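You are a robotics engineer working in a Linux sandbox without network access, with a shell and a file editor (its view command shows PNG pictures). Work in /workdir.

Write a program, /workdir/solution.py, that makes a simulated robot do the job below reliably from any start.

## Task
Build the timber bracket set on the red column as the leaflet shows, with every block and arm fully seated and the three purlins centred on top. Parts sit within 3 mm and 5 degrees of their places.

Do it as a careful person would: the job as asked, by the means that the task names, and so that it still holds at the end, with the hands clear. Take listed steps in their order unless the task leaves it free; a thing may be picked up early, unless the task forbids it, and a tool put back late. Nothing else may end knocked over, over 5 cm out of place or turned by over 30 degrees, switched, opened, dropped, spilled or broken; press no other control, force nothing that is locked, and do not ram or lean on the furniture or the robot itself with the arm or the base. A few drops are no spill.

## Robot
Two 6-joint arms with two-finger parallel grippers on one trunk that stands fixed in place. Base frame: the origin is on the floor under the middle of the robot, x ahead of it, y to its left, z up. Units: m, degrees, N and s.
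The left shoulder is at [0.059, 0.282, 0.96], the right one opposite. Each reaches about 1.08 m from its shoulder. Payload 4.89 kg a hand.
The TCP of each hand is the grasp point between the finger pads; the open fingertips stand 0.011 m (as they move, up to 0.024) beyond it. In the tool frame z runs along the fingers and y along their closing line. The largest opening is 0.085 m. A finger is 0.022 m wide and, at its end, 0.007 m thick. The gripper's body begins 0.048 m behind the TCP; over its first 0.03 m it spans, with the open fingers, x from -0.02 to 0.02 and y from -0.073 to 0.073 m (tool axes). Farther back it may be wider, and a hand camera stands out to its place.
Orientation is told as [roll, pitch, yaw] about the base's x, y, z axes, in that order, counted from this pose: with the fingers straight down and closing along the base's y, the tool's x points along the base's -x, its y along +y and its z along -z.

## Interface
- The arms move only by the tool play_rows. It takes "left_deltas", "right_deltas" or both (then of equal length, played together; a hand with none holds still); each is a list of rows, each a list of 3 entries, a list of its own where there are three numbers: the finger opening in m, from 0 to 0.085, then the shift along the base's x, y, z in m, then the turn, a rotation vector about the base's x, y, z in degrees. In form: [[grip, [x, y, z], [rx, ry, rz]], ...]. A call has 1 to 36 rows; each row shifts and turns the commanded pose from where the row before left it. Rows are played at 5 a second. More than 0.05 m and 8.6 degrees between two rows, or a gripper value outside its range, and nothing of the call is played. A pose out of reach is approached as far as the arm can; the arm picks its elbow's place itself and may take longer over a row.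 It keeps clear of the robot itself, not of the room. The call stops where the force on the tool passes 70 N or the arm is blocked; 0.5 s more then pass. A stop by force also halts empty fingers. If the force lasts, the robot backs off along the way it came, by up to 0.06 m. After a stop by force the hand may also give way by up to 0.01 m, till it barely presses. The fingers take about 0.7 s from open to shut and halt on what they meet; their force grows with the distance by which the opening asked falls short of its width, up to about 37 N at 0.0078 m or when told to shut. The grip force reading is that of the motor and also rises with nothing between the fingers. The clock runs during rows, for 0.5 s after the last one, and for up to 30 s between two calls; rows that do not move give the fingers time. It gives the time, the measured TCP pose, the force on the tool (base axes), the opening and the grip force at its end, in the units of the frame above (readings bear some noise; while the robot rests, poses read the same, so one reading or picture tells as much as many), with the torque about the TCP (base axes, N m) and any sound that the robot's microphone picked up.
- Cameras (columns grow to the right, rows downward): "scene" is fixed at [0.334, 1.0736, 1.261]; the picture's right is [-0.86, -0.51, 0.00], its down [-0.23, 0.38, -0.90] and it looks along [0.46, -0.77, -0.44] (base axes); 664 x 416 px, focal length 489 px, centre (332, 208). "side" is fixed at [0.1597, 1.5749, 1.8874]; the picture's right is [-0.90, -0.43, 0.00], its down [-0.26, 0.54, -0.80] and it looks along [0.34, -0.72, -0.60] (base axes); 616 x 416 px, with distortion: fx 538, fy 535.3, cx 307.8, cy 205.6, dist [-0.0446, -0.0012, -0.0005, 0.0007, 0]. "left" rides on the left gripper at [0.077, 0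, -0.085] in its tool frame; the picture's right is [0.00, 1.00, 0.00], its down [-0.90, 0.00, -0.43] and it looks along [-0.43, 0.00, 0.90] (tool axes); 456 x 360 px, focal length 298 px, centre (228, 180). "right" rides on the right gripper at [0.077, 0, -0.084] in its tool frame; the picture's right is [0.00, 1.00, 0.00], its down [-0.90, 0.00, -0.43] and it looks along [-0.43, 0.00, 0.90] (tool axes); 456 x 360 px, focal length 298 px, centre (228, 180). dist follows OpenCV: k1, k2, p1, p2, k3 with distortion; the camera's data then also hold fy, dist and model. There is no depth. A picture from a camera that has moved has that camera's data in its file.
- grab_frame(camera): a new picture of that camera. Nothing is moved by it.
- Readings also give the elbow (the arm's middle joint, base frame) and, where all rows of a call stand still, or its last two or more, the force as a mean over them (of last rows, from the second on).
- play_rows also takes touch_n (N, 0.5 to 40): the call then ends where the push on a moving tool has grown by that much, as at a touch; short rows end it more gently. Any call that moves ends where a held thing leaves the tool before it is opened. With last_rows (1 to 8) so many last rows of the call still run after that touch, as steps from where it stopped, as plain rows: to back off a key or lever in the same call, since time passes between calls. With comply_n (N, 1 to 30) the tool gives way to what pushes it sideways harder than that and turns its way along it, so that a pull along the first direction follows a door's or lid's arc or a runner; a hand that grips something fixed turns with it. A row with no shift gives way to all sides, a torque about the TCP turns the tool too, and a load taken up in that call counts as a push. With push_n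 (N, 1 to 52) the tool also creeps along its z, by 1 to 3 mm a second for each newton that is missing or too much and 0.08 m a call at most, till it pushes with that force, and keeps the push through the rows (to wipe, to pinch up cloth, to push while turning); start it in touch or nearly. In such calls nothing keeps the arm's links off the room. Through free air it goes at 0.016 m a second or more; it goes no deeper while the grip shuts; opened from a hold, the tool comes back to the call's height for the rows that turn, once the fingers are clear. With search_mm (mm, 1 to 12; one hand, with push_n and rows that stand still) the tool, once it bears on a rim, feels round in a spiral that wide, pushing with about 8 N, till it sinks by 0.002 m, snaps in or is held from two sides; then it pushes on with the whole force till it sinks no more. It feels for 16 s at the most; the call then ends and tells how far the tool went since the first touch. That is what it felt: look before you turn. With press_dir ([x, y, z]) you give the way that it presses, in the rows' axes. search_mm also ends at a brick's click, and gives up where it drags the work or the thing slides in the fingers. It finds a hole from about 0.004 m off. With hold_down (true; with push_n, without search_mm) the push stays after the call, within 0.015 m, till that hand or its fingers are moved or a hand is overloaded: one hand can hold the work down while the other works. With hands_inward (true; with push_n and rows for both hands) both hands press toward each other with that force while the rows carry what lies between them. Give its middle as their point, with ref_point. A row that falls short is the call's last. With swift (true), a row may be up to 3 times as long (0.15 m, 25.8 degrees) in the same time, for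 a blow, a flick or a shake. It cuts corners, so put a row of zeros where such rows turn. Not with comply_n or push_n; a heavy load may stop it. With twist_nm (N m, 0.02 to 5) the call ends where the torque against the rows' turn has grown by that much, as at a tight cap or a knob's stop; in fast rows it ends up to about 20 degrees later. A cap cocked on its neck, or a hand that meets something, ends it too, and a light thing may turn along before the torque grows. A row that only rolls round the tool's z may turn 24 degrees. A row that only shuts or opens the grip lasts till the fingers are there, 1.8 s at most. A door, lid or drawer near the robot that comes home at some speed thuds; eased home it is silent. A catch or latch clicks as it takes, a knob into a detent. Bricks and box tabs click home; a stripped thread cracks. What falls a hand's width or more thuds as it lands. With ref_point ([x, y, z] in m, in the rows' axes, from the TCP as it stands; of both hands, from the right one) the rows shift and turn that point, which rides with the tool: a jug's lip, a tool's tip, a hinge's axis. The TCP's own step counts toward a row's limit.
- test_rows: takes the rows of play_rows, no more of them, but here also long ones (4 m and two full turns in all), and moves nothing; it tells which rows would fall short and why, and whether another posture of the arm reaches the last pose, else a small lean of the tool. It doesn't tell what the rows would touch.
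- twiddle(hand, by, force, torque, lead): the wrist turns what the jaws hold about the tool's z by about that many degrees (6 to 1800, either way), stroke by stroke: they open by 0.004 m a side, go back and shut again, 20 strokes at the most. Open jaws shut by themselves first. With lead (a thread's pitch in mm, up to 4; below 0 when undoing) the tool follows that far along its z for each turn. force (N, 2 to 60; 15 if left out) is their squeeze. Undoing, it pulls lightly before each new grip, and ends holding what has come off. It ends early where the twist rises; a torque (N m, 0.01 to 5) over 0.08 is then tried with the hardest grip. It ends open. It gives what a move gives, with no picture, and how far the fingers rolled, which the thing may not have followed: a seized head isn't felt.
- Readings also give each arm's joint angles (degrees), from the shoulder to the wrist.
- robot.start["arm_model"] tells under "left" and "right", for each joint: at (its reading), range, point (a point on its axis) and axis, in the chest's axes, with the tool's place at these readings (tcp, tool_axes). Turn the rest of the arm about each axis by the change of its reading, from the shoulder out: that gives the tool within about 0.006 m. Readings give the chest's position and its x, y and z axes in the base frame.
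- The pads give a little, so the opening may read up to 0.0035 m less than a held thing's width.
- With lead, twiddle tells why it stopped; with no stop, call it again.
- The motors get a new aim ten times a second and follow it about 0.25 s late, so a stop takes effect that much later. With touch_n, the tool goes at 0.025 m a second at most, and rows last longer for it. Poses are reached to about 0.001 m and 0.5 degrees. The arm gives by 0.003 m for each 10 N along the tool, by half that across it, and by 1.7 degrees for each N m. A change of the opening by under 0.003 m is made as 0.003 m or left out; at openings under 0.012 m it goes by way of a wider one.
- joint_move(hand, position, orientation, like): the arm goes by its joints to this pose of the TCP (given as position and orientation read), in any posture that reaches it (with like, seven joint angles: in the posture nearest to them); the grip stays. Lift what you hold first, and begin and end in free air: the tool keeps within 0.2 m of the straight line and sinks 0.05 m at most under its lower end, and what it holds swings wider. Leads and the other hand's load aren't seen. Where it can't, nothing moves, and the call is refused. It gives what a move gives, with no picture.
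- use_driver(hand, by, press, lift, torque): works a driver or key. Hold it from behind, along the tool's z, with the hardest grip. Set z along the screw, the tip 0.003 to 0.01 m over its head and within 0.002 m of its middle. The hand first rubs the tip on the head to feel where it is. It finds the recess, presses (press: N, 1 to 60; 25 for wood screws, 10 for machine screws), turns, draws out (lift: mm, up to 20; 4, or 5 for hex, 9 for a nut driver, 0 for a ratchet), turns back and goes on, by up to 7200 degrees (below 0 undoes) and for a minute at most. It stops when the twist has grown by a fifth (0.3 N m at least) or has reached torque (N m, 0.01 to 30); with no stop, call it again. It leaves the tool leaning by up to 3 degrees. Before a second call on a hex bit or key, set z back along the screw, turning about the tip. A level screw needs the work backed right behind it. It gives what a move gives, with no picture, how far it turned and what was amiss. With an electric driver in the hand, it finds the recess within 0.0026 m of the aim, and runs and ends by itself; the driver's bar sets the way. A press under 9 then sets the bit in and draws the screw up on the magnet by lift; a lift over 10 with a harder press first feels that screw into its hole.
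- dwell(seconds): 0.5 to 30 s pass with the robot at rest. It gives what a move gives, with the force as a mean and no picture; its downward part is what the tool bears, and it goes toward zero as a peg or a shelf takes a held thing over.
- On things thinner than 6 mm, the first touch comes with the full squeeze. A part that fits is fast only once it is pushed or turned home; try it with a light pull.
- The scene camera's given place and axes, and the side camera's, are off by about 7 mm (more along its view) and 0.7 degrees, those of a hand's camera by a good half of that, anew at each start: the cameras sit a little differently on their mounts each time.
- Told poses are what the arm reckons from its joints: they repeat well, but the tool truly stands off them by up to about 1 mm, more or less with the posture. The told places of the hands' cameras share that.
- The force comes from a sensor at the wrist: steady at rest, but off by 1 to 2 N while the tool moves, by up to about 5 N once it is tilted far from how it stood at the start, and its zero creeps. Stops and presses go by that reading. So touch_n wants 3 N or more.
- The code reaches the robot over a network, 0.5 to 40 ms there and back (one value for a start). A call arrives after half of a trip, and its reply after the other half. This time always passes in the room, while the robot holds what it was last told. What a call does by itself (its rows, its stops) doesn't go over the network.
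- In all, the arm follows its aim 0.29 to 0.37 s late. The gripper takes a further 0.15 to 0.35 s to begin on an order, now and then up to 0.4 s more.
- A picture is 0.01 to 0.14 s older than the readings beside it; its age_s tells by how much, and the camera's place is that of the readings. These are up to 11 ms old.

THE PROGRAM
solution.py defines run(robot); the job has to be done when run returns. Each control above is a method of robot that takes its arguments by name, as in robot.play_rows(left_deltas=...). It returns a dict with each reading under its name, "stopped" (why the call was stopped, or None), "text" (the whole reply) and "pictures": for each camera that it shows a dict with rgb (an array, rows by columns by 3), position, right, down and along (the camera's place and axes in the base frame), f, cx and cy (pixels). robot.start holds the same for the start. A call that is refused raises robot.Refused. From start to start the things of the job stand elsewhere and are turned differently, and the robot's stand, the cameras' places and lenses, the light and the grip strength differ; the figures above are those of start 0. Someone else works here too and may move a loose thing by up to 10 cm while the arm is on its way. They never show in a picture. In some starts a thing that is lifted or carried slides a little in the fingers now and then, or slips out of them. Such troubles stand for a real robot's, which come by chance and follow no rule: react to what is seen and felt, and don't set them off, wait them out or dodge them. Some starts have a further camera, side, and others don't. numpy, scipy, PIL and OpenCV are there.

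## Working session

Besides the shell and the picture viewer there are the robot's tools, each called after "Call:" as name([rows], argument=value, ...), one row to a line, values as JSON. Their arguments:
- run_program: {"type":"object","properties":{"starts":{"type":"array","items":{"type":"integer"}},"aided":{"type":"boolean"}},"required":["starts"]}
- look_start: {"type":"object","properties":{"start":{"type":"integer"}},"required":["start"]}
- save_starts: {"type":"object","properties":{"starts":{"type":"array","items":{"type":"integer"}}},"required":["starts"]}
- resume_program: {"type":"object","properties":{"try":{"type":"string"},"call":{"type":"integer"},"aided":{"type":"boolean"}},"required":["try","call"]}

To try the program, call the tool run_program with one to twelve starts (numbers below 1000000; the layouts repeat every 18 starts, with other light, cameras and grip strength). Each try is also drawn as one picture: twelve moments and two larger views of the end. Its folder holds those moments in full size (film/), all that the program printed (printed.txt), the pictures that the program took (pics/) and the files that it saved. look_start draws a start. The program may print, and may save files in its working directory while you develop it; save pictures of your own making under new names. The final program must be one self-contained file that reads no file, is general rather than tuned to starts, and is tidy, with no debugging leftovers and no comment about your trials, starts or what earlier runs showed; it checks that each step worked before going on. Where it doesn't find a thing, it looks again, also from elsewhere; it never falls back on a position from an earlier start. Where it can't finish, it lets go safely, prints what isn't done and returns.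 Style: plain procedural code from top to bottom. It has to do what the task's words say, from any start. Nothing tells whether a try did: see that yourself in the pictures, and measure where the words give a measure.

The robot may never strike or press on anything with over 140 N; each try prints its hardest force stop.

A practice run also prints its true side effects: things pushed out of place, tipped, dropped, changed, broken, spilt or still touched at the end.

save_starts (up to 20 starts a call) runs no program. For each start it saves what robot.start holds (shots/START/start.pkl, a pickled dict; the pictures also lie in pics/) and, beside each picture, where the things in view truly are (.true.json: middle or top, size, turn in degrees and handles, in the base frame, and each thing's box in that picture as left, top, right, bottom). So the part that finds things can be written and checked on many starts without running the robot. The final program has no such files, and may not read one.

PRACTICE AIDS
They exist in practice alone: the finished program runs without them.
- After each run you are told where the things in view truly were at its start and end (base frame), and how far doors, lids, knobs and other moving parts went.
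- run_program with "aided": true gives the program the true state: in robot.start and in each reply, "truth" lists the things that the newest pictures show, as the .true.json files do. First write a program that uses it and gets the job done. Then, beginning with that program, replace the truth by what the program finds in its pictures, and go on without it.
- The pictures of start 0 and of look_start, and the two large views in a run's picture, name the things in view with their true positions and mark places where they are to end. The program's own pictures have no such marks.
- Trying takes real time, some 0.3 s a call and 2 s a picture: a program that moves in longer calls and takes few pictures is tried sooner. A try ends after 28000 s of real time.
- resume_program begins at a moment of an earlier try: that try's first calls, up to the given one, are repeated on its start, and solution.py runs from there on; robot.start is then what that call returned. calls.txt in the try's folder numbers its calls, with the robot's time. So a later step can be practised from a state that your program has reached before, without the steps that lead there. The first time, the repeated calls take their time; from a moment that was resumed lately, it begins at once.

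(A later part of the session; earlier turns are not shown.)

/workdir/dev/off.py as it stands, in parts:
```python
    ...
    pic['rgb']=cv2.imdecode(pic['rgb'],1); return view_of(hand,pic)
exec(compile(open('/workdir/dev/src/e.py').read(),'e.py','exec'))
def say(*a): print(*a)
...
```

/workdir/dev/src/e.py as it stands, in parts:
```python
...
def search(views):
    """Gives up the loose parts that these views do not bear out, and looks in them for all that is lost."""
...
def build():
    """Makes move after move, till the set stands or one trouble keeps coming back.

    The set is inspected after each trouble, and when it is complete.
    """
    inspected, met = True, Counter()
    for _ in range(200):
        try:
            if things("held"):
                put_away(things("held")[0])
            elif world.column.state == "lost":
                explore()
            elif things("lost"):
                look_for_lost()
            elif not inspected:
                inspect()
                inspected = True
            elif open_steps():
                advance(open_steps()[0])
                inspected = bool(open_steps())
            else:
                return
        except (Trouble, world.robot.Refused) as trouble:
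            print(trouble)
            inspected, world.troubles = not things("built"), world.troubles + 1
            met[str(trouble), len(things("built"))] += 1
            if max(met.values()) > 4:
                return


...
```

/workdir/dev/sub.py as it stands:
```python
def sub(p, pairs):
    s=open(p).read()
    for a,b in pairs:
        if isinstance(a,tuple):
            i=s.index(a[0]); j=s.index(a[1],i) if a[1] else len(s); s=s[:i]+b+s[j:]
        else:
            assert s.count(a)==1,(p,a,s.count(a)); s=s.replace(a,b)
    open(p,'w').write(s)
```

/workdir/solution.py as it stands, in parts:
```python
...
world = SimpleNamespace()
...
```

```bash
cd /workdir; sed -n '520,583p' runs/025_start109/dev.txt | cut -c1-170; echo ......; sed -n '584,1080p' runs/025_start109/dev.txt | grep -E "play left (lower|insert)|FAILED|RELOC|TROUBLE|INSPECT|long arm" | cut -c1-150 | head -70
```

```text
[337 572]      short arm held  sup 0.95 size 259 surp   0.3 [-0.02  0.04  0.07  0.02  0.04  0.01]
[337 572]    held [-0.46 -0.4  -0.43] -0.4 off seat [-0.13  0.05  6.54  0.22  0.2  -0.25] sag 0.15
[338 574] play right lower 1 [757.3 -14.5 908.5] err 0.4 F [ 0.17 -0.83 -0.49] w 20.1 
[339 574] look 129 lower sway [ 0.17  0.08  0.64 -0.05  0.21 -0.11]
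[339 574]      short arm held  sup 0.96 size 258 surp   0.3 [-0.02 -0.02 -0.   -0.03  0.01  0.02]
[339 574]    held [-0.48 -0.38 -0.44] -0.4 off seat [ 0.07 -0.2   0.69 -0.19 -0.11 -0.11] sag 0.16
[340 575] play right square_up 1 [756.9 -14.1 909.6] err 0.9 F [ 0.18 -0.6  -0.49] w 20.1 
[341 575] look 130 square_up sway [ 0.07  0.32  0.48 -0.03  0.22 -0.11]
[341 575]      short arm held  sup 0.96 size 259 surp   0.4 [-0.04  0.03  0.05  0.02  0.06  0.01]
[341 575]    held [-0.46 -0.4  -0.44] -0.4 off seat [-0.48  0.68  1.77  0.13  0.22 -0.15] sag 0.11
[342 577] play right let_go 1 [756.9 -14.1 909.6] err 0.0 F [ 0.13 -0.57 -0.06] w 27.2 
[343 579] play right let_go 1 [757.6 -13.5 930. ] err 0.7 F [ 0.4  0.1 -0.8] w 27.2 
[344 581] play right let_go 1 [757.5 -13.5 950.9] err 0.1 F [ 0.06 -0.11  0.04] w 27.2 
[345 581] look 131 insert sway [ 0.2   0.24  0.54  0.01  0.16 -0.09]
[345 581] STEP 9 ('long arm', 0, 0, 128, 90, 9)
[345 581] PICK advance long arm [819.51 237.38 739.66] left t18 o0 h7 c1.5 open 28
[346 585] play right park 14 [ 480.4 -480.7 1060.4] err 0.7 F [-0.41 -0.54  0.09] w 85.2 
[347 589] play left pick 12 [826.8 238.2 811.5] err 0.8 F [-0.58 -1.43 -0.1 ] w 28.4 
[348 589] look 132 pick sway [ 0.4   0.08 -0.52 -0.21 -0.05 -0.02]
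[349 590] play left pick 1 [826.1 237.4 805.8] err 0.3 F [-0.81 -1.16 -0.19] w 28.4 
[350 593] play left pick 1 [826.4 236.9 769.4] err 0.5 F [-0.37 -1.22 -0.15] w 28.4 
[351 595] play left grip 1 [826.3 236.9 769.4] err 0.5 F [-0.55 -1.29  0.03] w 20.1 
[352 596] play left pick 1 [826.6 237.2 811.4] err 0.3 F [-0.88 -1.32 -0.93] w 20.1 
[353 603] play left bring 20 [819.2  17.4 939.5] err 0.8 F [ 0.22 -1.23  0.02] w 20.1 
[354 603] look 133 insert sway [ 0.35  0.06  0.09 -0.07 -0.06 -0.  ]
[354 603]      long arm  held  sup 0.94 size 154 surp   6.0 [-0.09  0.45  0.32  0.73 -0.07 -0.03]
[354 603]    held [-0.1  -0.53 -0.12] -0.1 off seat [-0.64  0.23 42.82  0.14  0.17 -0.39] sag 0.08
[355 606] play left line_up 1 [819.5  17.5 908.8] err 0.3 F [ 0.42 -1.34  0.49] w 20.1 
[356 607] play left line_up 3 [819.9  17.  908.5] err 0.2 F [ 0.54 -1.08  0.17] w 20.1 
[357 607] look 134 line_up sway [ 0.34 -0.03 -0.01 -0.09 -0.03  0.04]
[357 607]      long arm  held  sup 0.96 size 167 surp   5.6 [ 0.1  -0.05  0.46  0.27  0.02 -0.07]
[357 607]    held [-0.06 -0.65 -0.23] -0.2 off seat [ 0.14 -0.38 11.87  0.03  0.2  -0.07] sag 0.08
[358 609] play left line_up 3 [820.1  17.6 909.1] err 0.4 F [ 0.49 -1.56 -0.02] w 20.1 
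[359 609] look 135 line_up sway [ 0.11 -0.02 -0.12 -0.11 -0.02  0.06]
[359 609]      long arm  held  sup 0.94 size 167 surp   2.1 [ 0.05 -0.01  0.24  0.18 -0.   -0.03]
[359 609]    held [-0.04 -0.7  -0.28] -0.3 off seat [ 0.19  0.24 12.41  0.08  0.02 -0.29] sag 0.08
[360 611] play left line_up 3 [819.5  16.9 908.6] err 0.5 F [ 0.34 -1.55  0.  ] w 20.1 
[361 611] look 136 line_up sway [ 0.35  0.08 -0.12 -0.13 -0.02  0.05]
[361 611]      long arm  held  sup 0.95 size 167 surp   1.5 [ 0.04 -0.04  0.25  0.08  0.   -0.03]
[361 611]    held [-0.03 -0.74 -0.3 ] -0.3 off seat [-0.05 -0.33 11.95  0.17 -0.08  0.22] sag 0.08
[362 613] play left line_up 3 [819.8  17.7 908.8] err 0.5 F [ 0.41 -1.48  0.15] w 20.1 
[363 613] look 137 line_up sway [ 0.25  0.14 -0.22 -0.12 -0.01  0.06]
[363 613]      long arm  held  sup 0.94 size 167 surp   0.7 [ 0.04 -0.02  0.11  0.07 -0.02 -0.01]
[363 613]    held [-0.02 -0.76 -0.31] -0.3 off seat [ 0.1   0.38 12.1  -0.11  0.   -0.  ] sag 0.08
[364 615] play left line_up 3 [819.6  17.2 908.9] err 0.2 F [ 0.45 -1.25  0.19] w 20.1 
[365 615] look 138 line_up sway [ 0.26  0.06 -0.19 -0.12  0.    0.08]
[365 615]      long arm  held  sup 0.95 size 165 surp   1.1 [ 0.04 -0.05  0.29  0.06 -0.03 -0.01]
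[365 615]    held [-0.   -0.8  -0.32] -0.3 off seat [ 0.   -0.16 12.25  0.   -0.19 -0.02] sag 0.07
[366 617] play left lower 1 [820.   17.3 903.5] err 0.4 F [-0.09 -1.29  0.65] w 20.1 
[367 617] look 139 lower sway [ 0.09 -0.02 -0.24 -0.14  0.01  0.07]
[367 617]      long arm  held  sup 0.96 size 163 surp   0.5 [ 0.03 -0.08  0.17 -0.03 -0.01 -0.01]
[367 617]    held [ 0.02 -0.81 -0.31] -0.3 off seat [ 0.16 -0.16  6.82 -0.02 -0.19 -0.01] sag 0.10
[368 619] play left lower 1 [820.   17.2 897.5] err 0.2 F [ 0.21 -1.54  0.84] w 20.1 
[369 619] look 140 lower sway [ 0.17 -0.07 -0.04 -0.15  0.01  0.08]
[369 619]      long arm  held  sup 0.96 size 166 surp   0.6 [ 0.03  0.    0.08  0.07 -0.   -0.01]
[369 619]    held [ 0.02 -0.83 -0.32] -0.3 off seat [ 0.33 -0.26  1.02  0.07 -0.2   0.02] sag 0.14
[370 621] play left square_up 1 [819.5  17.9 897.6] err 0.4 F [ 0.53 -1.95  1.17] w 20.1 
[371 621] look 141 square_up sway [ 0.14 -0.08 -0.1  -0.13  0.01  0.06]
[371 621]      long arm  held  sup 0.96 size 164 surp   0.5 [ 0.03 -0.08  0.11 -0.08 -0.02 -0.  ]
[371 621]    held [ 0.03 -0.83 -0.31] -0.3 off seat [-0.35  0.27  1.11 -0.22  0.17  0.08] sag 0.08
[372 623] play left let_go 1 [819.5  17.9 897.6] err 0.0 F [ 0.33 -1.77  1.37] w 26.4 
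[373 625] play left let_go 1 [819.5  18.1 918.3] err 0.3 F [ 0.1 -1.5  1.3] w 26.4 
[374 626] play left let_go 1 [819.4  18.1 938.9] err 0.4 F [ 0.11 -1.26  1.38] w 26.4 
[375 626] look 142 insert sway [ 0.09  0.01  0.09 -0.07 -0.    0.05]
......
[392 660]      long arm  built sup 0.95 size 263 surp  22.7 [-0.48 -0.01  0.14  1.44  1.15 -0.2 ]
[394 662]      long arm  built sup 0.96 size 260 surp  28.7 [-0.48 -0.01  0.37  1.6   1.23 -0.25]
[425 693] play left lower 1 [788.5  10.1 929.2] err 0.1 F [ 0.64 -0.37 -0.76] w 20.1 
[427 696] play left lower 1 [788.4  10.4 916.8] err 2.4 F [-0.28  0.59  2.97] w 20.1 stopped in row 10 (left hand): the force on the tool changed by a
[428 696] LOWER FAILED
[429 700] play left insert 1 [788.4  10.3 964.9] err 0.2 F [ 0.61 -0.29 -0.77] w 20.1 
[430 700]      long arm  built sup 0.92 size 318 surp  41.1 [ 0.33  0.11  0.29 -1.15 -0.68  0.37]
[439 710]      long arm  built sup 0.97 size 311 surp  19.5 [-0.02 -0.03  0.32  1.03  0.44 -0.17]
[447 718]      long arm  built sup 0.96 size 324 surp  17.0 [-0.06 -0.01  0.34  0.56  0.37 -0.15]
[452 724] play left lower 1 [788.5  10.1 928.8] err 0.8 F [ 0.75 -0.35 -0.7 ] w 20.1 
[454 727] play left lower 1 [788.7  10.1 917. ] err 2.6 F [ 0.3 -0.3  0.9] w 20.1 stopped in row 9 (left hand): the force on the tool changed by as mu
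[455 727]      long arm  built sup 0.93 size 304 surp  34.8 [ 0.21  1.76 -0.12  0.81  0.11 -0.15]
[455 727] LOWER FAILED
[456 730] play left insert 1 [788.6   9.8 964.7] err 0.3 F [ 0.77  0.13 -0.84] w 20.1 
[457 730]      long arm  built sup 0.94 size 343 surp  28.1 [-0.4  -0.94 -0.19 -0.03  0.59  0.27]
[472 747]      long arm  built sup 0.89 size 325 surp  19.4 [-0.06 -0.04  0.67  0.86  0.5  -0.09]
[476 751]      long arm  built sup 0.91 size 323 surp  18.5 [ 0.19 -0.03  0.67  0.46  0.5   0.  ]
[479 755] play left lower 1 [788.4   9.3 929.7] err 0.3 F [ 0.62  0.34 -0.18] w 20.1 
[481 758] play left lower 1 [788.6   8.7 916.8] err 2.3 F [-0.04  0.68  3.69] w 20.1 stopped in row 10 (left hand): the force on the tool changed by a
[482 758] LOWER FAILED
[483 762] play left insert 1 [788.7   8.6 964.4] err 0.4 F [ 0.9  -0.32 -0.92] w 20.1 
[494 774] play left lower 1 [789.1   9.  929.3] err 0.2 F [ 0.67 -0.37 -0.4 ] w 20.1 
[496 777] play left lower 1 [789.2   8.7 917.1] err 2.7 F [-0.47 -0.07  4.41] w 20.1 stopped in row 10 (left hand): the force on the tool changed by a
[497 777] LOWER FAILED
[498 780] play left insert 1 [789.4   8.5 964.6] err 0.3 F [ 0.65 -0.26 -1.1 ] w 20.1 
[508 791]      long arm  built sup 0.96 size 306 surp  18.5 [ 0.1  -0.02  0.53  0.54  0.46  0.03]
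[510 793]      long arm  built sup 0.98 size 308 surp  29.3 [-0.14 -0.03  0.74  0.75  0.64 -0.1 ]
[511 795] play left lower 1 [788.    9.1 929.5] err 0.3 F [ 0.8  -0.39 -0.54] w 20.1 
[513 798] play left lower 1 [788.    9.1 916.7] err 2.2 F [-0.35  0.01  3.2 ] w 20.1 stopped in row 10 (left hand): the force on the tool changed by a
[514 798] LOWER FAILED
[515 802] play left insert 1 [788.1   9.2 965. ] err 0.1 F [ 0.38 -0.28 -0.75] w 20.1 
[523 810]      long arm  built sup 0.95 size 251 surp  16.2 [-0.26 -0.02  0.48  1.22  0.54 -0.29]
[538 826] play left lower 1 [788.7   9.7 929.1] err 0.4 F [ 0.29 -0.94 -0.36] w 20.1 
[540 829] play left lower 1 [788.5   9.5 917.2] err 2.8 F [-0.06  0.1   3.52] w 20.1 stopped in row 11 (left hand): the force on the tool changed by a
[541 829] LOWER FAILED
[542 833] play left insert 1 [788.4   9.5 965. ] err 0.1 F [ 0.68 -0.08 -0.64] w 20.1 
[552 843]      long arm  built sup 0.96 size 252 surp  19.9 [-0.22 -0.03  0.65  1.24  0.92 -0.23]
[564 855]      long arm  built sup 0.97 size 251 surp  15.3 [-0.2  -0.02  0.46  1.22  0.69 -0.23]
[576 867]      long arm  built sup 0.95 size 252 surp  15.5 [-0.22 -0.03  0.51  1.35  0.76 -0.21]
[585 878] play left lower 1 [789.    8.2 929.6] err 0.2 F [ 0.52  0.27 -0.6 ] w 20.1 
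[587 880] play left lower 1 [788.5   8.4 917.3] err 2.7 F [0.4 0.1 1.2] w 20.1 stopped in row 9 (left hand): the force on the tool changed by as much 
[588 880] LOWER FAILED
[589 884] play left insert 1 [788.7   8.3 965. ] err 0.2 F [ 0.76 -0.18 -1.08] w 20.1 
[589 884] TROUBLE the beam does not go in
[616 947] INSPECT []
```

```bash
cd /workdir; python3 - <<'E'
import cv2, numpy as np, re
t=open('runs/025_start109/dev.txt').read()
for c in (392,428,455,482):
    m=re.search(r'\[%d \d+\] look (\d+)'%c,t); print(c,m and m.group(1))
ims=[cv2.imread('runs/025_start109/ov/%03d.jpg'%int(re.search(r'\[%d \d+\] look (\d+)'%c,t).group(1))) for c in (392,428)]
cv2.imwrite('dev/a.png',np.hstack(ims))
E
```

```text
392 148
428 166
455 179
482 192
```

View /workdir/dev/a.png

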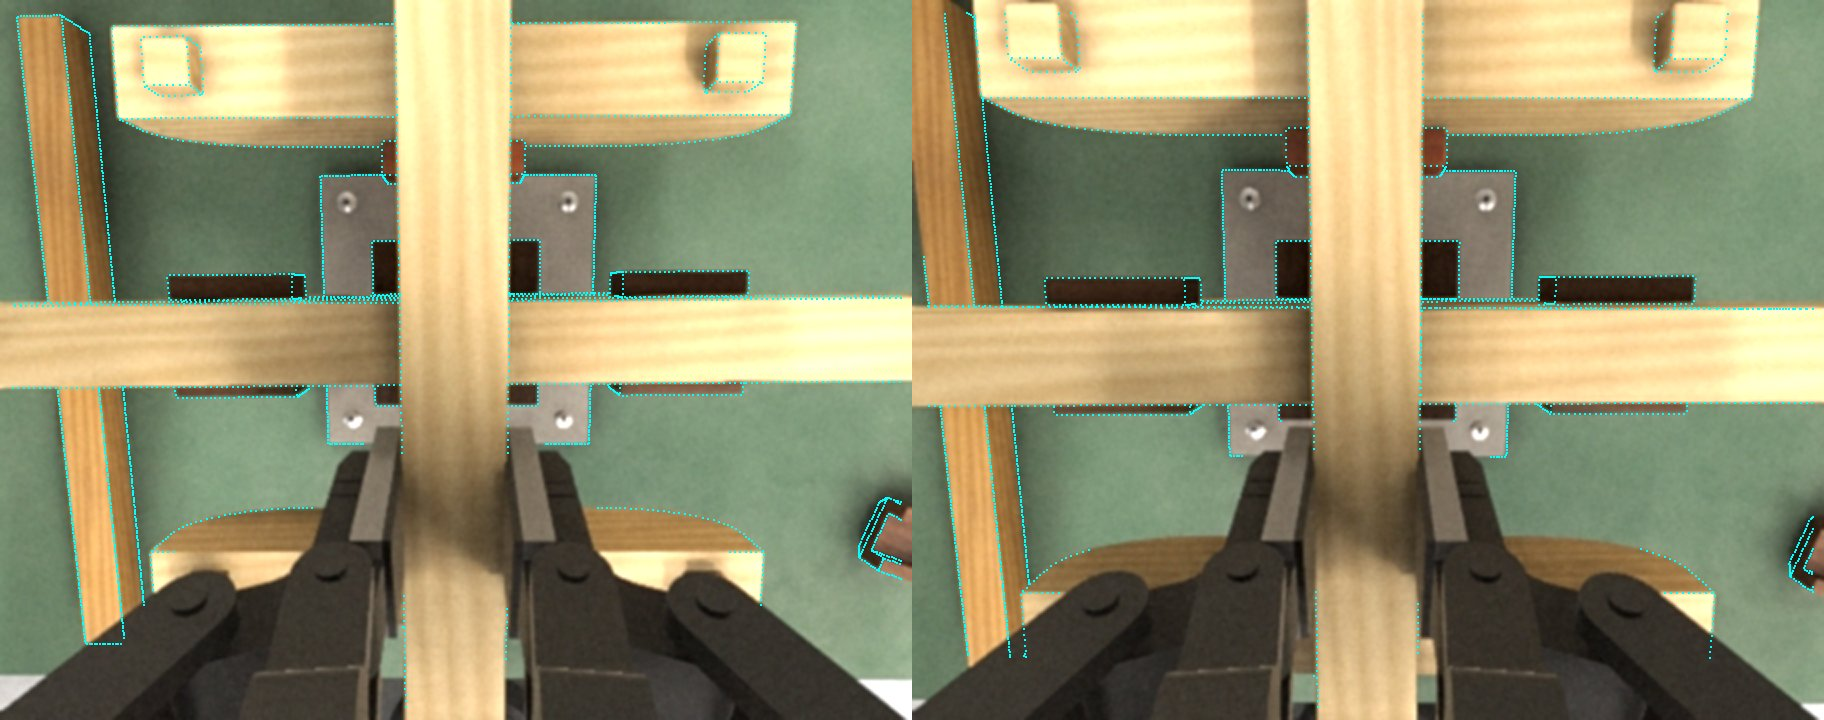

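```bash
cd /workdir/dev; cp -r src src_v5; cat > /tmp/ed.py <<'E'
from sub import sub
sub('src/e.py',[("        except (Trouble, world.robot.Refused) as trouble:\n", "        except (Trouble, world.robot.Refused, ValueError, ArithmeticError) as trouble:\n")])
E
PYTHONPATH=. python3 /tmp/ed.py; ./mk.sh final; cd ..; wc solution.py; awk 'length>120' solution.py | wc -l; grep -nE "open\(|pickle|truth|print\(|import " solution.py; grep -niE "#.*(start|trial|run )" solution.py; tail -30 solution.py
```

```text
 1839 10855 86225 solution.py
0
7:from collections import Counter
8:from contextlib import suppress
9:from functools import cache
10:from itertools import islice, product
11:from types import SimpleNamespace
13:import cv2
14:import numpy as np
15:from scipy.linalg import block_diag
16:from scipy.spatial import ConvexHull, cKDTree
17:from scipy.spatial.distance import cdist
18:from scipy.spatial.transform import Rotation
1813:            print(trouble)
1839:        print(f"Not done: step {STEPS.index(step) + 1}, the {step[0]} at x {step[1]} mm, y {step[2]} mm on the column.")
            else:
                return
        except (Trouble, world.robot.Refused, ValueError, ArithmeticError) as trouble:
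            print(trouble)
            inspected, world.troubles = not things("built"), world.troubles + 1
            met[str(trouble), len(things("built"))] += 1
            if max(met.values()) > 4:
                return


def clear_hands():
    """Sets down what is still held, at the worst right under the hand, and parks both arms."""
    for thing in things("held"):
        with suppress(Trouble, world.robot.Refused):
            put_away(thing)
    for thing in things("held"):
        shift(thing.hand, [0, 0, world.bench - pose_of(thing)[2, 3], 0, 0, 0], 0, touch_n=3)
        let_go(thing, "lost", pose_of(thing), ON_BENCH)
    for hand in SIDE:
        with suppress(Trouble, world.robot.Refused):
            withdraw(hand)
            park(hand)


def run(robot):
    begin(robot)
    build()
    clear_hands()
    for step in open_steps():
        print(f"Not done: step {STEPS.index(step) + 1}, the {step[0]} at x {step[1]} mm, y {step[2]} mm on the column.")
```

Call:
run_program(starts=[120,121,122,123,124,125,126,127,128,129,130,131], aided=false)

```text
start 120: the program ran to its end; ended at 1317 s after 779 calls; force stops 0; side effects: none; picture: runs/026_start120/film.png
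truly, at the start (base frame, m): large cap block middle [0.915, 0.426, 0.759], turned -98.0 degrees; short bracket arm middle [0.63, 0.028, 0.758], turned 95.0 degrees; crossing bracket arm middle [0.684, -0.114, 0.758], turned -166.0 degrees; cross slotted block middle [0.798, -0.253, 0.751], turned -87.0 degrees; cross slotted block middle [0.902, -0.012, 0.751], turned -51.0 degrees; bearing block middle [0.727, -0.37, 0.751], turned 12.0 degrees; bearing block middle [0.939, -0.154, 0.751], turned -96.0 degrees; long bracket arm middle [0.796, 0.345, 0.759], turned -2.0 degrees; short bracket arm middle [0.956, -0.098, 0.758], turned 175.0 degrees; short bracket arm middle [0.647, -0.311, 0.758], turned -63.0 degrees; beaked cross beam middle [0.701, 0.41, 0.755], turned 174.0 degrees; bearing block middle [0.841, -0.104, 0.751], turned 4.0 degrees; bearing block middle [0.739, -0.248, 0.751], turned -175.0 degrees; bearing block middle [0.635, -0.425, 0.751], turned 91.0 degrees; bearing block middle [0.786, -0.415, 0.751], turned -30.0 degrees; bearing block middle [0.991, -0.252, 0.751], turned 57.0 degrees
truly, at the end (base frame, m): large cap block middle [0.77, 0.06, 0.819], turned 90.0 degrees; short bracket arm middle [0.77, 0.06, 0.842], turned -90.0 degrees; crossing bracket arm middle [0.77, 0.06, 0.842], turned 0.0 degrees; cross slotted block middle [0.708, 0.06, 0.865], turned 90.0 degrees; cross slotted block middle [0.832, 0.059, 0.865], turned -90.0 degrees; bearing block middle [0.708, 0.122, 0.909], turned -90.0 degrees; bearing block middle [0.832, 0.121, 0.909], turned -90.0 degrees; long bracket arm middle [0.77, 0.06, 0.886], turned 90.0 degrees; short bracket arm middle [0.832, 0.059, 0.886], turned -90.0 degrees; short bracket arm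 middle [0.708, 0.06, 0.886], turned -90.0 degrees; beaked cross beam middle [0.77, 0.06, 0.883], turned 180.0 degrees; bearing block middle [0.769, 0.122, 0.865], turned -90.0 degrees; bearing block middle [0.708, -0.002, 0.909], turned -90.0 degrees; bearing block middle [0.77, -0.061, 0.909], turned 90.0 degrees; bearing block middle [0.769, 0.18, 0.909], turned 90.0 degrees; bearing block middle [0.832, -0.003, 0.909], turned 90.0 degrees
a crossing arm is not where it was

start 121: the program ran to its end; ended at 1445 s after 823 calls; force stops 0; side effects: none; picture: runs/026_start121/film.png
truly, at the start (base frame, m): large cap block middle [0.91, 0.6, 0.759], turned -158.0 degrees; short bracket arm middle [0.67, 0.186, 0.758], turned 94.0 degrees; crossing bracket arm middle [0.651, -0.057, 0.758], turned 89.0 degrees; cross slotted block middle [0.713, -0.059, 0.751], turned 77.0 degrees; cross slotted block middle [1.063, -0.145, 0.751], turned 14.0 degrees; bearing block middle [0.655, -0.176, 0.751], turned 27.0 degrees; bearing block middle [1.001, -0.061, 0.751], turned -32.0 degrees; long bracket arm middle [0.823, 0.337, 0.759], turned -3.0 degrees; short bracket arm middle [0.807, -0.151, 0.758], turned 7.0 degrees; short bracket arm middle [0.851, -0.042, 0.758], turned 49.0 degrees; beaked cross beam middle [0.807, 0.423, 0.755], turned 13.0 degrees; bearing block middle [0.693, -0.315, 0.751], turned -39.0 degrees; bearing block middle [0.932, -0.172, 0.751], turned 44.0 degrees; bearing block middle [0.938, -0.25, 0.751], turned -151.0 degrees; bearing block middle [1.008, -0.262, 0.751], turned -61.0 degrees; bearing block middle [0.724, 0.025, 0.751], turned 157.0 degrees
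truly, at the end (base frame, m): large cap block middle [0.82, 0.109, 0.819], turned 180.0 degrees; short bracket arm middle [0.882, 0.109, 0.886], turned 90.0 degrees; crossing bracket arm middle [0.819, 0.109, 0.842], turned 180.0 degrees; cross slotted block middle [0.882, 0.109, 0.865], turned -90.0 degrees; cross slotted block middle [0.758, 0.11, 0.865], turned -90.0 degrees; bearing block middle [0.758, 0.048, 0.909], turned -90.0 degrees; bearing block middle [0.82, 0.047, 0.865], turned 90.0 degrees; long bracket arm middle [0.82, 0.109, 0.886], turned 90.0 degrees; short bracket arm middle [0.758, 0.11, 0.886], turned -90.0 degrees; short bracket arm middle [0.82, 0.109, 0.842], turned 90.0 degrees; beaked cross beam middle [0.82, 0.11, 0.883], turned 0.0 degrees; bearing block middle [0.819, -0.01, 0.909], turned 90.0 degrees; bearing block middle [0.882, 0.171, 0.909], turned 90.0 degrees; bearing block middle [0.882, 0.047, 0.909], turned -90.0 degrees; bearing block middle [0.82, 0.23, 0.909], turned -90.0 degrees; bearing block middle [0.82, 0.171, 0.865], turned -90.0 degrees
a bearing block is not where it was

start 122: the program ran to its end; ended at 1358 s after 843 calls; force stops 0; side effects: none; picture: runs/026_start122/film.png
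truly, at the start (base frame, m): large cap block middle [0.696, 0.501, 0.759], turned 96.0 degrees; short bracket arm middle [0.7, 0.082, 0.758], turned 101.0 degrees; crossing bracket arm middle [0.876, 0.177, 0.758], turned -4.0 degrees; cross slotted block middle [0.737, -0.117, 0.751], turned -141.0 degrees; cross slotted block middle [0.803, -0.376, 0.751], turned 129.0 degrees; bearing block middle [0.714, -0.034, 0.751], turned 86.0 degrees; bearing block middle [0.804, -0.136, 0.751], turned 79.0 degrees; long bracket arm middle [0.79, 0.278, 0.759], turned -2.0 degrees; short bracket arm middle [1.021, -0.28, 0.758], turned 80.0 degrees; short bracket arm middle [0.859, -0.144, 0.758], turned -92.0 degrees; beaked cross beam middle [0.805, 0.32, 0.755], turned -1.0 degrees; bearing block middle [0.69, -0.303, 0.751], turned -85.0 degrees; bearing block middle [0.78, -0.452, 0.751], turned -155.0 degrees; bearing block middle [0.961, -0.078, 0.751], turned -129.0 degrees; bearing block middle [0.911, -0.173, 0.751], turned 18.0 degrees; bearing block middle [0.771, -0.277, 0.751], turned 127.0 degrees
truly, at the end (base frame, m): large cap block middle [0.82, 0.01, 0.819], turned 180.0 degrees; short bracket arm middle [0.82, 0.01, 0.842], turned -90.0 degrees; crossing bracket arm middle [0.819, 0.01, 0.842], turned 180.0 degrees; cross slotted block middle [0.881, 0.01, 0.865], turned -90.0 degrees; cross slotted block middle [0.757, 0.011, 0.865], turned 0.0 degrees; bearing block middle [0.819, 0.072, 0.865], turned -90.0 degrees; bearing block middle [0.819, -0.052, 0.865], turned 90.0 degrees; long bracket arm middle [0.819, 0.01, 0.886], turned 90.0 degrees; short bracket arm middle [0.757, 0.011, 0.886], turned 90.0 degrees; short bracket arm middle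 [0.881, 0.01, 0.886], turned -90.0 degrees; beaked cross beam middle [0.819, 0.01, 0.883], turned 180.0 degrees; bearing block middle [0.819, 0.13, 0.909], turned -90.0 degrees; bearing block middle [0.819, -0.11, 0.909], turned -90.0 degrees; bearing block middle [0.881, 0.072, 0.909], turned 90.0 degrees; bearing block middle [0.758, -0.051, 0.909], turned -90.0 degrees; bearing block middle [0.758, 0.073, 0.909], turned -90.0 degrees
a short arm is not where it was

start 123: the program ran to its end; ended at 1121 s after 688 calls; force stops 0; side effects: none; picture: runs/026_start123/film.png
truly, at the start (base frame, m): large cap block middle [0.854, 0.398, 0.759], turned 6.0 degrees; short bracket arm middle [0.695, 0.08, 0.758], turned 9.0 degrees; crossing bracket arm middle [0.874, 0.078, 0.758], turned -37.0 degrees; cross slotted block middle [0.999, -0.331, 0.751], turned -78.0 degrees; cross slotted block middle [0.89, -0.342, 0.751], turned 17.0 degrees; bearing block middle [0.698, -0.465, 0.751], turned 4.0 degrees; bearing block middle [0.816, -0.368, 0.751], turned -133.0 degrees; long bracket arm middle [0.773, 0.219, 0.759], turned 1.0 degrees; short bracket arm middle [0.651, -0.185, 0.758], turned 104.0 degrees; short bracket arm middle [0.73, -0.355, 0.758], turned -119.0 degrees; beaked cross beam middle [0.736, 0.319, 0.755], turned 4.0 degrees; bearing block middle [0.994, -0.185, 0.751], turned -65.0 degrees; bearing block middle [0.904, -0.47, 0.751], turned -144.0 degrees; bearing block middle [0.842, -0.485, 0.751], turned 3.0 degrees; bearing block middle [0.76, -0.478, 0.751], turned -23.0 degrees; bearing block middle [0.822, -0.295, 0.751], turned -54.0 degrees
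truly, at the end (base frame, m): large cap block middle [0.77, -0.04, 0.819], turned 0.0 degrees; short bracket arm middle [0.77, -0.04, 0.842], turned 90.0 degrees; crossing bracket arm middle [0.77, -0.04, 0.842], turned 0.0 degrees; cross slotted block middle [0.708, -0.04, 0.865], turned 180.0 degrees; cross slotted block middle [0.831, -0.04, 0.865], turned 180.0 degrees; bearing block middle [0.708, 0.022, 0.909], turned 90.0 degrees; bearing block middle [0.832, 0.021, 0.909], turned -90.0 degrees; long bracket arm middle [0.77, -0.04, 0.886], turned 90.0 degrees; short bracket arm middle [0.832, -0.04, 0.886], turned 90.0 degrees; short bracket arm middle [0.708, -0.04, 0.886], turned -90.0 degrees; beaked cross beam middle [0.77, -0.04, 0.883], turned 180.0 degrees; bearing block middle [0.77, 0.022, 0.865], turned 90.0 degrees; bearing block middle [0.832, -0.102, 0.909], turned -90.0 degrees; bearing block middle [0.769, -0.16, 0.909], turned -90.0 degrees; bearing block middle [0.77, 0.08, 0.909], turned -90.0 degrees; bearing block middle [0.77, -0.102, 0.865], turned 90.0 degrees
a cap block is not where it was
a bearing block slipped out of the fingers

start 124: the program ran to its end; ended at 1131 s after 697 calls; force stops 0; side effects: none; picture: runs/026_start124/film.png
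truly, at the start (base frame, m): large cap block middle [0.808, 0.568, 0.759], turned 164.0 degrees; short bracket arm middle [0.679, 0.15, 0.758], turned 71.0 degrees; crossing bracket arm middle [0.835, 0.189, 0.758], turned 15.0 degrees; cross slotted block middle [0.911, -0.094, 0.751], turned 23.0 degrees; cross slotted block middle [0.649, -0.255, 0.751], turned -172.0 degrees; bearing block middle [0.826, -0.251, 0.751], turned 150.0 degrees; bearing block middle [0.713, -0.256, 0.751], turned 125.0 degrees; long bracket arm middle [0.814, 0.34, 0.759], turned 1.0 degrees; short bracket arm middle [0.735, -0.095, 0.758], turned -131.0 degrees; short bracket arm middle [0.98, -0.033, 0.758], turned 105.0 degrees; beaked cross beam middle [0.789, 0.381, 0.755], turned 2.0 degrees; bearing block middle [0.714, -0.197, 0.751], turned 89.0 degrees; bearing block middle [0.695, -0.443, 0.751], turned -1.0 degrees; bearing block middle [0.795, -0.322, 0.751], turned -139.0 degrees; bearing block middle [0.867, 0.113, 0.751], turned 51.0 degrees; bearing block middle [0.859, -0.186, 0.751], turned 44.0 degrees
truly, at the end (base frame, m): large cap block middle [0.77, 0.06, 0.819], turned -180.0 degrees; short bracket arm middle [0.77, 0.059, 0.842], turned 90.0 degrees; crossing bracket arm middle [0.77, 0.06, 0.842], turned 0.0 degrees; cross slotted block middle [0.832, 0.06, 0.865], turned 0.0 degrees; cross slotted block middle [0.708, 0.06, 0.865], turned 0.0 degrees; bearing block middle [0.832, -0.003, 0.909], turned -90.0 degrees; bearing block middle [0.708, 0.122, 0.909], turned -90.0 degrees; long bracket arm middle [0.77, 0.059, 0.886], turned 90.0 degrees; short bracket arm middle [0.832, 0.059, 0.886], turned 90.0 degrees; short bracket arm middle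 [0.708, 0.06, 0.886], turned 90.0 degrees; beaked cross beam middle [0.77, 0.059, 0.883], turned 180.0 degrees; bearing block middle [0.708, -0.002, 0.909], turned 90.0 degrees; bearing block middle [0.77, -0.061, 0.909], turned 90.0 degrees; bearing block middle [0.77, 0.179, 0.909], turned -90.0 degrees; bearing block middle [0.77, 0.121, 0.865], turned 90.0 degrees; bearing block middle [0.832, 0.121, 0.909], turned 90.0 degrees

start 125: the program ran to its end; ended at 1752 s after 1070 calls; force stops 0; side effects: none; picture: runs/026_start125/film.png
truly, at the start (base frame, m): large cap block middle [0.948, 0.487, 0.759], turned -177.0 degrees; short bracket arm middle [0.978, 0.018, 0.758], turned 95.0 degrees; crossing bracket arm middle [0.751, 0.16, 0.758], turned -5.0 degrees; cross slotted block middle [0.957, -0.275, 0.751], turned 103.0 degrees; cross slotted block middle [0.839, -0.362, 0.751], turned 120.0 degrees; bearing block middle [0.74, -0.157, 0.751], turned 169.0 degrees; bearing block middle [0.713, -0.428, 0.751], turned 0.0 degrees; long bracket arm middle [0.809, 0.321, 0.759], turned 3.0 degrees; short bracket arm middle [0.734, -0.061, 0.759], turned -38.0 degrees; short bracket arm middle [0.972, -0.163, 0.758], turned 52.0 degrees; beaked cross beam middle [0.815, 0.366, 0.755], turned 0.0 degrees; bearing block middle [0.942, -0.429, 0.751], turned 138.0 degrees; bearing block middle [0.958, -0.361, 0.751], turned 146.0 degrees; bearing block middle [0.879, -0.075, 0.751], turned -9.0 degrees; bearing block middle [0.82, -0.254, 0.751], turned 54.0 degrees; bearing block middle [0.689, -0.232, 0.751], turned 24.0 degrees
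truly, at the end (base frame, m): large cap block middle [0.82, 0.06, 0.819], turned 0.0 degrees; short bracket arm middle [0.881, 0.06, 0.886], turned -89.0 degrees; crossing bracket arm middle [0.819, 0.06, 0.842], turned 0.0 degrees; cross slotted block middle [0.881, 0.06, 0.865], turned 91.0 degrees; cross slotted block middle [0.757, 0.059, 0.865], turned -90.0 degrees; bearing block middle [0.819, -0.003, 0.865], turned 90.0 degrees; bearing block middle [0.819, 0.18, 0.909], turned -89.0 degrees; long bracket arm middle [0.819, 0.06, 0.886], turned 90.0 degrees; short bracket arm middle [0.82, 0.059, 0.842], turned 90.0 degrees; short bracket arm middle [0.757, 0.06, 0.886], turned 90.0 degrees; beaked cross beam middle [0.819, 0.06, 0.883], turned -180.0 degrees; bearing block middle [0.82, -0.06, 0.909], turned 90.0 degrees; bearing block middle [0.757, 0.122, 0.909], turned 90.0 degrees; bearing block middle [0.819, 0.121, 0.865], turned -90.0 degrees; bearing block middle [0.88, 0.122, 0.909], turned -89.0 degrees; bearing block middle [0.758, -0.002, 0.909], turned 90.0 degrees
a bearing block slipped out of the fingers
a bearing block is not where it was
a bearing block slipped out of the fingers
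a short purlin slipped out of the fingers
a long purlin slipped out of the fingers

start 126: the program ran to its end; ended at 1218 s after 736 calls; force stops 0; side effects: none; picture: runs/026_start126/film.png
truly, at the start (base frame, m): large cap block middle [0.966, 0.535, 0.759], turned 172.0 degrees; short bracket arm middle [0.927, 0.287, 0.758], turned 158.0 degrees; crossing bracket arm middle [0.687, 0.088, 0.758], turned 131.0 degrees; cross slotted block middle [0.75, -0.254, 0.751], turned 112.0 degrees; cross slotted block middle [0.718, -0.053, 0.751], turned -73.0 degrees; bearing block middle [0.674, -0.119, 0.751], turned -169.0 degrees; bearing block middle [0.996, -0.245, 0.751], turned 137.0 degrees; long bracket arm middle [0.796, 0.419, 0.759], turned 5.0 degrees; short bracket arm middle [0.981, 0.015, 0.758], turned -16.0 degrees; short bracket arm middle [0.841, -0.195, 0.758], turned 115.0 degrees; beaked cross beam middle [0.801, 0.485, 0.755], turned 1.0 degrees; bearing block middle [0.678, -0.198, 0.751], turned 111.0 degrees; bearing block middle [0.803, -0.059, 0.751], turned 31.0 degrees; bearing block middle [0.817, 0.007, 0.751], turned -120.0 degrees; bearing block middle [0.933, 0.106, 0.751], turned 163.0 degrees; bearing block middle [0.888, -0.32, 0.751], turned -128.0 degrees
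truly, at the end (base frame, m): large cap block middle [0.82, 0.16, 0.819], turned 90.0 degrees; short bracket arm middle [0.82, 0.16, 0.842], turned 90.0 degrees; crossing bracket arm middle [0.819, 0.16, 0.842], turned 0.0 degrees; cross slotted block middle [0.757, 0.16, 0.865], turned -180.0 degrees; cross slotted block middle [0.881, 0.16, 0.865], turned 180.0 degrees; bearing block middle [0.758, 0.098, 0.909], turned 90.0 degrees; bearing block middle [0.758, 0.222, 0.909], turned -90.0 degrees; long bracket arm middle [0.82, 0.16, 0.886], turned -90.0 degrees; short bracket arm middle [0.881, 0.16, 0.886], turned 90.0 degrees; short bracket arm middle [0.757, 0.16, 0.886], turned 90.0 degrees; beaked cross beam middle [0.819, 0.16, 0.883], turned 0.0 degrees; bearing block middle [0.881, 0.097, 0.909], turned 90.0 degrees; bearing block middle [0.82, 0.098, 0.865], turned -90.0 degrees; bearing block middle [0.82, 0.222, 0.865], turned -90.0 degrees; bearing block middle [0.882, 0.221, 0.909], turned -90.0 degrees; bearing block middle [0.819, 0.28, 0.909], turned 90.0 degrees

start 127: the program ran to its end; ended at 1242 s after 752 calls; force stops 0; side effects: none; picture: runs/026_start127/film.png
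truly, at the start (base frame, m): large cap block middle [0.814, 0.563, 0.759], turned 39.0 degrees; short bracket arm middle [0.869, 0.113, 0.758], turned -177.0 degrees; crossing bracket arm middle [0.709, -0.065, 0.758], turned 89.0 degrees; cross slotted block middle [1.026, -0.198, 0.751], turned -120.0 degrees; cross slotted block middle [0.943, -0.005, 0.751], turned 169.0 degrees; bearing block middle [0.923, -0.299, 0.751], turned 16.0 degrees; bearing block middle [0.705, -0.217, 0.751], turned -110.0 degrees; long bracket arm middle [0.82, 0.237, 0.759], turned 0.0 degrees; short bracket arm middle [0.658, 0.004, 0.758], turned -84.0 degrees; short bracket arm middle [0.858, -0.216, 0.759], turned 12.0 degrees; beaked cross beam middle [0.762, 0.34, 0.755], turned -4.0 degrees; bearing block middle [0.671, -0.279, 0.751], turned 89.0 degrees; bearing block middle [0.929, -0.371, 0.751], turned -80.0 degrees; bearing block middle [0.805, -0.299, 0.751], turned 36.0 degrees; bearing block middle [0.863, -0.145, 0.751], turned 48.0 degrees; bearing block middle [1.006, -0.087, 0.751], turned 20.0 degrees
truly, at the end (base frame, m): large cap block middle [0.82, 0.009, 0.819], turned -90.0 degrees; short bracket arm middle [0.82, 0.009, 0.842], turned -90.0 degrees; crossing bracket arm middle [0.82, 0.009, 0.842], turned 180.0 degrees; cross slotted block middle [0.758, 0.01, 0.865], turned -90.0 degrees; cross slotted block middle [0.882, 0.01, 0.865], turned 90.0 degrees; bearing block middle [0.882, -0.053, 0.909], turned 90.0 degrees; bearing block middle [0.882, 0.071, 0.909], turned -90.0 degrees; long bracket arm middle [0.82, 0.01, 0.886], turned 90.0 degrees; short bracket arm middle [0.882, 0.01, 0.886], turned 90.0 degrees; short bracket arm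 middle [0.758, 0.01, 0.886], turned 90.0 degrees; beaked cross beam middle [0.82, 0.01, 0.883], turned 180.0 degrees; bearing block middle [0.758, -0.052, 0.909], turned 90.0 degrees; bearing block middle [0.82, 0.13, 0.909], turned 90.0 degrees; bearing block middle [0.758, 0.072, 0.909], turned 90.0 degrees; bearing block middle [0.82, 0.071, 0.865], turned 90.0 degrees; bearing block middle [0.82, -0.053, 0.865], turned 90.0 degrees
a short purlin slipped out of the fingers

start 128: the program ran to its end; ended at 1130 s after 692 calls; force stops 0; side effects: none; picture: runs/026_start128/film.png
truly, at the start (base frame, m): large cap block middle [0.969, 0.477, 0.759], turned -37.0 degrees; short bracket arm middle [0.832, 0.199, 0.758], turned -7.0 degrees; crossing bracket arm middle [0.661, -0.047, 0.758], turned -72.0 degrees; cross slotted block middle [0.99, -0.196, 0.751], turned -96.0 degrees; cross slotted block middle [0.776, -0.241, 0.751], turned 54.0 degrees; bearing block middle [0.796, -0.102, 0.751], turned 16.0 degrees; bearing block middle [0.962, -0.375, 0.751], turned -25.0 degrees; long bracket arm middle [0.776, 0.328, 0.759], turned 7.0 degrees; short bracket arm middle [0.878, -0.247, 0.758], turned 100.0 degrees; short bracket arm middle [0.936, -0.068, 0.758], turned -179.0 degrees; beaked cross beam middle [0.808, 0.385, 0.755], turned -2.0 degrees; bearing block middle [0.732, -0.15, 0.751], turned 92.0 degrees; bearing block middle [0.818, -0.178, 0.751], turned 16.0 degrees; bearing block middle [0.628, -0.342, 0.751], turned 85.0 degrees; bearing block middle [0.906, 0.09, 0.751], turned -167.0 degrees; bearing block middle [0.936, -0.14, 0.751], turned -9.0 degrees
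truly, at the end (base frame, m): large cap block middle [0.77, 0.06, 0.819], turned -90.0 degrees; short bracket arm middle [0.77, 0.06, 0.842], turned 90.0 degrees; crossing bracket arm middle [0.769, 0.06, 0.842], turned 180.0 degrees; cross slotted block middle [0.831, 0.06, 0.865], turned -90.0 degrees; cross slotted block middle [0.708, 0.06, 0.865], turned 180.0 degrees; bearing block middle [0.769, -0.002, 0.865], turned -90.0 degrees; bearing block middle [0.769, -0.06, 0.909], turned 90.0 degrees; long bracket arm middle [0.769, 0.06, 0.886], turned -90.0 degrees; short bracket arm middle [0.707, 0.061, 0.886], turned 90.0 degrees; short bracket arm middle [0.831, 0.06, 0.886], turned 90.0 degrees; beaked cross beam middle [0.769, 0.06, 0.883], turned 0.0 degrees; bearing block middle [0.707, -0.001, 0.909], turned 90.0 degrees; bearing block middle [0.832, -0.002, 0.909], turned -90.0 degrees; bearing block middle [0.77, 0.18, 0.909], turned -90.0 degrees; bearing block middle [0.77, 0.121, 0.865], turned -90.0 degrees; bearing block middle [0.832, 0.122, 0.909], turned 90.0 degrees

start 129: the program ran to its end; ended at 1110 s after 719 calls; force stops 0; side effects: none; picture: runs/026_start129/film.png
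truly, at the start (base frame, m): large cap block middle [0.888, 0.532, 0.759], turned 37.0 degrees; short bracket arm middle [0.703, 0.295, 0.758], turned -147.0 degrees; crossing bracket arm middle [0.657, 0.103, 0.759], turned -80.0 degrees; cross slotted block middle [0.648, -0.179, 0.751], turned -139.0 degrees; cross slotted block middle [0.749, 0.039, 0.751], turned -152.0 degrees; bearing block middle [0.633, -0.056, 0.751], turned 60.0 degrees; bearing block middle [0.67, -0.279, 0.751], turned -31.0 degrees; long bracket arm middle [0.749, 0.415, 0.759], turned 0.0 degrees; short bracket arm middle [0.883, 0.261, 0.758], turned 122.0 degrees; short bracket arm middle [0.913, 0.072, 0.758], turned -170.0 degrees; beaked cross beam middle [0.773, 0.719, 0.755], turned 9.0 degrees; bearing block middle [0.772, -0.157, 0.751], turned -154.0 degrees; bearing block middle [0.976, -0.161, 0.751], turned -30.0 degrees; bearing block middle [0.801, -0.254, 0.751], turned 107.0 degrees; bearing block middle [0.934, -0.306, 0.751], turned 85.0 degrees; bearing block middle [0.749, -0.068, 0.751], turned 38.0 degrees
truly, at the end (base frame, m): large cap block middle [0.77, 0.16, 0.819], turned 0.0 degrees; short bracket arm middle [0.77, 0.16, 0.842], turned -90.0 degrees; crossing bracket arm middle [0.77, 0.16, 0.842], turned 180.0 degrees; cross slotted block middle [0.708, 0.16, 0.865], turned 90.0 degrees; cross slotted block middle [0.832, 0.16, 0.865], turned 0.0 degrees; bearing block middle [0.769, 0.098, 0.865], turned -90.0 degrees; bearing block middle [0.771, 0.28, 0.909], turned 89.0 degrees; long bracket arm middle [0.77, 0.16, 0.886], turned -90.0 degrees; short bracket arm middle [0.832, 0.16, 0.886], turned 90.0 degrees; short bracket arm middle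 [0.708, 0.161, 0.886], turned -90.0 degrees; beaked cross beam middle [0.77, 0.16, 0.883], turned 180.0 degrees; bearing block middle [0.708, 0.099, 0.909], turned 90.0 degrees; bearing block middle [0.832, 0.098, 0.909], turned 90.0 degrees; bearing block middle [0.709, 0.222, 0.909], turned -90.0 degrees; bearing block middle [0.769, 0.04, 0.909], turned 89.0 degrees; bearing block middle [0.77, 0.221, 0.865], turned 90.0 degrees

start 130: the program ran to its end; ended at 1472 s after 865 calls; force stops 0; side effects: none; picture: runs/026_start130/film.png
truly, at the start (base frame, m): large cap block middle [0.976, 0.6, 0.759], turned -57.0 degrees; short bracket arm middle [0.657, 0.154, 0.759], turned -83.0 degrees; crossing bracket arm middle [0.73, 0.099, 0.758], turned -94.0 degrees; cross slotted block middle [0.94, -0.297, 0.751], turned 160.0 degrees; cross slotted block middle [0.683, -0.183, 0.751], turned 47.0 degrees; bearing block middle [0.719, -0.102, 0.751], turned 119.0 degrees; bearing block middle [0.731, -0.261, 0.751], turned -140.0 degrees; long bracket arm middle [0.807, 0.367, 0.759], turned -2.0 degrees; short bracket arm middle [1.005, 0.076, 0.758], turned -155.0 degrees; short bracket arm middle [0.817, -0.04, 0.758], turned 64.0 degrees; beaked cross beam middle [0.811, 0.431, 0.755], turned 4.0 degrees; bearing block middle [0.849, -0.188, 0.751], turned -80.0 degrees; bearing block middle [0.776, -0.169, 0.751], turned -41.0 degrees; bearing block middle [0.934, -0.112, 0.751], turned -89.0 degrees; bearing block middle [0.738, -0.041, 0.751], turned 70.0 degrees; bearing block middle [0.858, -0.301, 0.751], turned 161.0 degrees
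truly, at the end (base frame, m): large cap block middle [0.82, 0.109, 0.819], turned 180.0 degrees; short bracket arm middle [0.882, 0.109, 0.886], turned 90.0 degrees; crossing bracket arm middle [0.82, 0.109, 0.842], turned 180.0 degrees; cross slotted block middle [0.758, 0.11, 0.865], turned 90.0 degrees; cross slotted block middle [0.881, 0.109, 0.865], turned -90.0 degrees; bearing block middle [0.82, 0.047, 0.865], turned 90.0 degrees; bearing block middle [0.819, 0.23, 0.909], turned -90.0 degrees; long bracket arm middle [0.82, 0.11, 0.886], turned 90.0 degrees; short bracket arm middle [0.758, 0.11, 0.886], turned 90.0 degrees; short bracket arm middle [0.82, 0.109, 0.842], turned 90.0 degrees; beaked cross beam middle [0.82, 0.11, 0.883], turned 0.0 degrees; bearing block middle [0.882, 0.047, 0.909], turned -90.0 degrees; bearing block middle [0.758, 0.048, 0.909], turned 90.0 degrees; bearing block middle [0.882, 0.171, 0.909], turned 90.0 degrees; bearing block middle [0.82, 0.171, 0.865], turned -90.0 degrees; bearing block middle [0.82, -0.01, 0.909], turned -90.0 degrees
a short arm slipped out of the fingers
a short arm slipped out of the fingers

start 131: the program ran to its end; ended at 1360 s after 803 calls; force stops 0; side effects: none; picture: runs/026_start131/film.png
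truly, at the start (base frame, m): large cap block middle [0.827, 0.607, 0.759], turned 12.0 degrees; short bracket arm middle [0.683, 0.191, 0.759], turned -90.0 degrees; crossing bracket arm middle [0.805, -0.009, 0.758], turned -164.0 degrees; cross slotted block middle [0.756, -0.203, 0.751], turned 141.0 degrees; cross slotted block middle [0.995, -0.114, 0.751], turned 175.0 degrees; bearing block middle [0.875, -0.32, 0.751], turned -91.0 degrees; bearing block middle [0.838, -0.235, 0.751], turned -149.0 degrees; long bracket arm middle [0.877, 0.193, 0.758], turned 144.0 degrees; short bracket arm middle [1.011, -0.309, 0.758], turned 127.0 degrees; short bracket arm middle [0.985, 0.015, 0.758], turned -161.0 degrees; beaked cross beam middle [0.826, 0.422, 0.755], turned -1.0 degrees; bearing block middle [0.927, -0.115, 0.751], turned 61.0 degrees; bearing block middle [0.813, -0.118, 0.751], turned 55.0 degrees; bearing block middle [0.744, -0.266, 0.751], turned -171.0 degrees; bearing block middle [0.914, -0.216, 0.751], turned 8.0 degrees; bearing block middle [0.704, 0.078, 0.751], turned -78.0 degrees
truly, at the end (base frame, m): large cap block middle [0.82, 0.11, 0.819], turned -180.0 degrees; short bracket arm middle [0.82, 0.11, 0.842], turned 90.0 degrees; crossing bracket arm middle [0.819, 0.11, 0.842], turned 180.0 degrees; cross slotted block middle [0.757, 0.11, 0.865], turned 90.0 degrees; cross slotted block middle [0.881, 0.109, 0.865], turned -180.0 degrees; bearing block middle [0.819, -0.01, 0.909], turned 90.0 degrees; bearing block middle [0.757, 0.172, 0.909], turned -90.0 degrees; long bracket arm middle [0.819, 0.109, 0.886], turned 90.0 degrees; short bracket arm middle [0.757, 0.109, 0.886], turned -90.0 degrees; short bracket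 arm middle [0.881, 0.109, 0.886], turned 90.0 degrees; beaked cross beam middle [0.819, 0.109, 0.883], turned 0.0 degrees; bearing block middle [0.881, 0.171, 0.909], turned -90.0 degrees; bearing block middle [0.819, 0.048, 0.865], turned 90.0 degrees; bearing block middle [0.819, 0.229, 0.909], turned 90.0 degrees; bearing block middle [0.881, 0.047, 0.909], turned -90.0 degrees; bearing block middle [0.819, 0.172, 0.865], turned 90.0 degrees
a bearing block is not where it was
```

```bash
cd /workdir; ls runs/026_start120 runs/026_start120/film; ls runs/026_start120/pics | tail -12; tail -12 runs/026_start120/calls.txt | cut -c1-200; python3 - <<'E'
import cv2, numpy as np, glob
tiles=[]
for s in range(120,132):
    f=sorted(glob.glob(f'runs/026_start{s}/film/11_*.png'))[0]
    im=cv2.imread(f); print(im.shape,end=' ')
    im=cv2.resize(im,(620,388),interpolation=cv2.INTER_AREA)
    cv2.putText(im,str(s),(5,22),0,0.8,(0,255,255),2); tiles.append(im)
cv2.imwrite('dev/a.png',np.vstack([np.hstack(tiles[i:i+3]) for i in range(0,12,3)]))
E
```

```text
runs/026_start120:
calls.txt
film
film.png
pics
printed.txt
solution.py

runs/026_start120/film:
00_0s.png
01_38s.png
02_84s.png
03_135s.png
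04_197s.png
05_282s.png
06_443s.png
07_627s.png
08_828s.png
09_970s.png
10_1145s.png
11_1317s.png
823_left.json
823_left.png
827_left.json
827_left.png
829_left.json
829_left.png
831_left.json
831_left.png
833_left.json
833_left.png
835_left.json
835_left.png
768 1295.3 s play_rows
769 1296.8 s play_rows
770 1296.8 s grab_frame
771 1299.1 s play_rows
772 1299.1 s grab_frame
773 1303.3 s play_rows
774 1303.3 s grab_frame
775 1307.2 s play_rows
776 1307.2 s grab_frame
777 1310.9 s play_rows
778 1310.9 s grab_frame
779 1317.4 s play_rows
(400, 640, 3) (400, 640, 3) (400, 640, 3) (400, 640, 3) (400, 640, 3) (400, 640, 3) (400, 640, 3) (400, 640, 3) (400, 640, 3) (400, 640, 3) (400, 640, 3) (400, 640, 3) 
```

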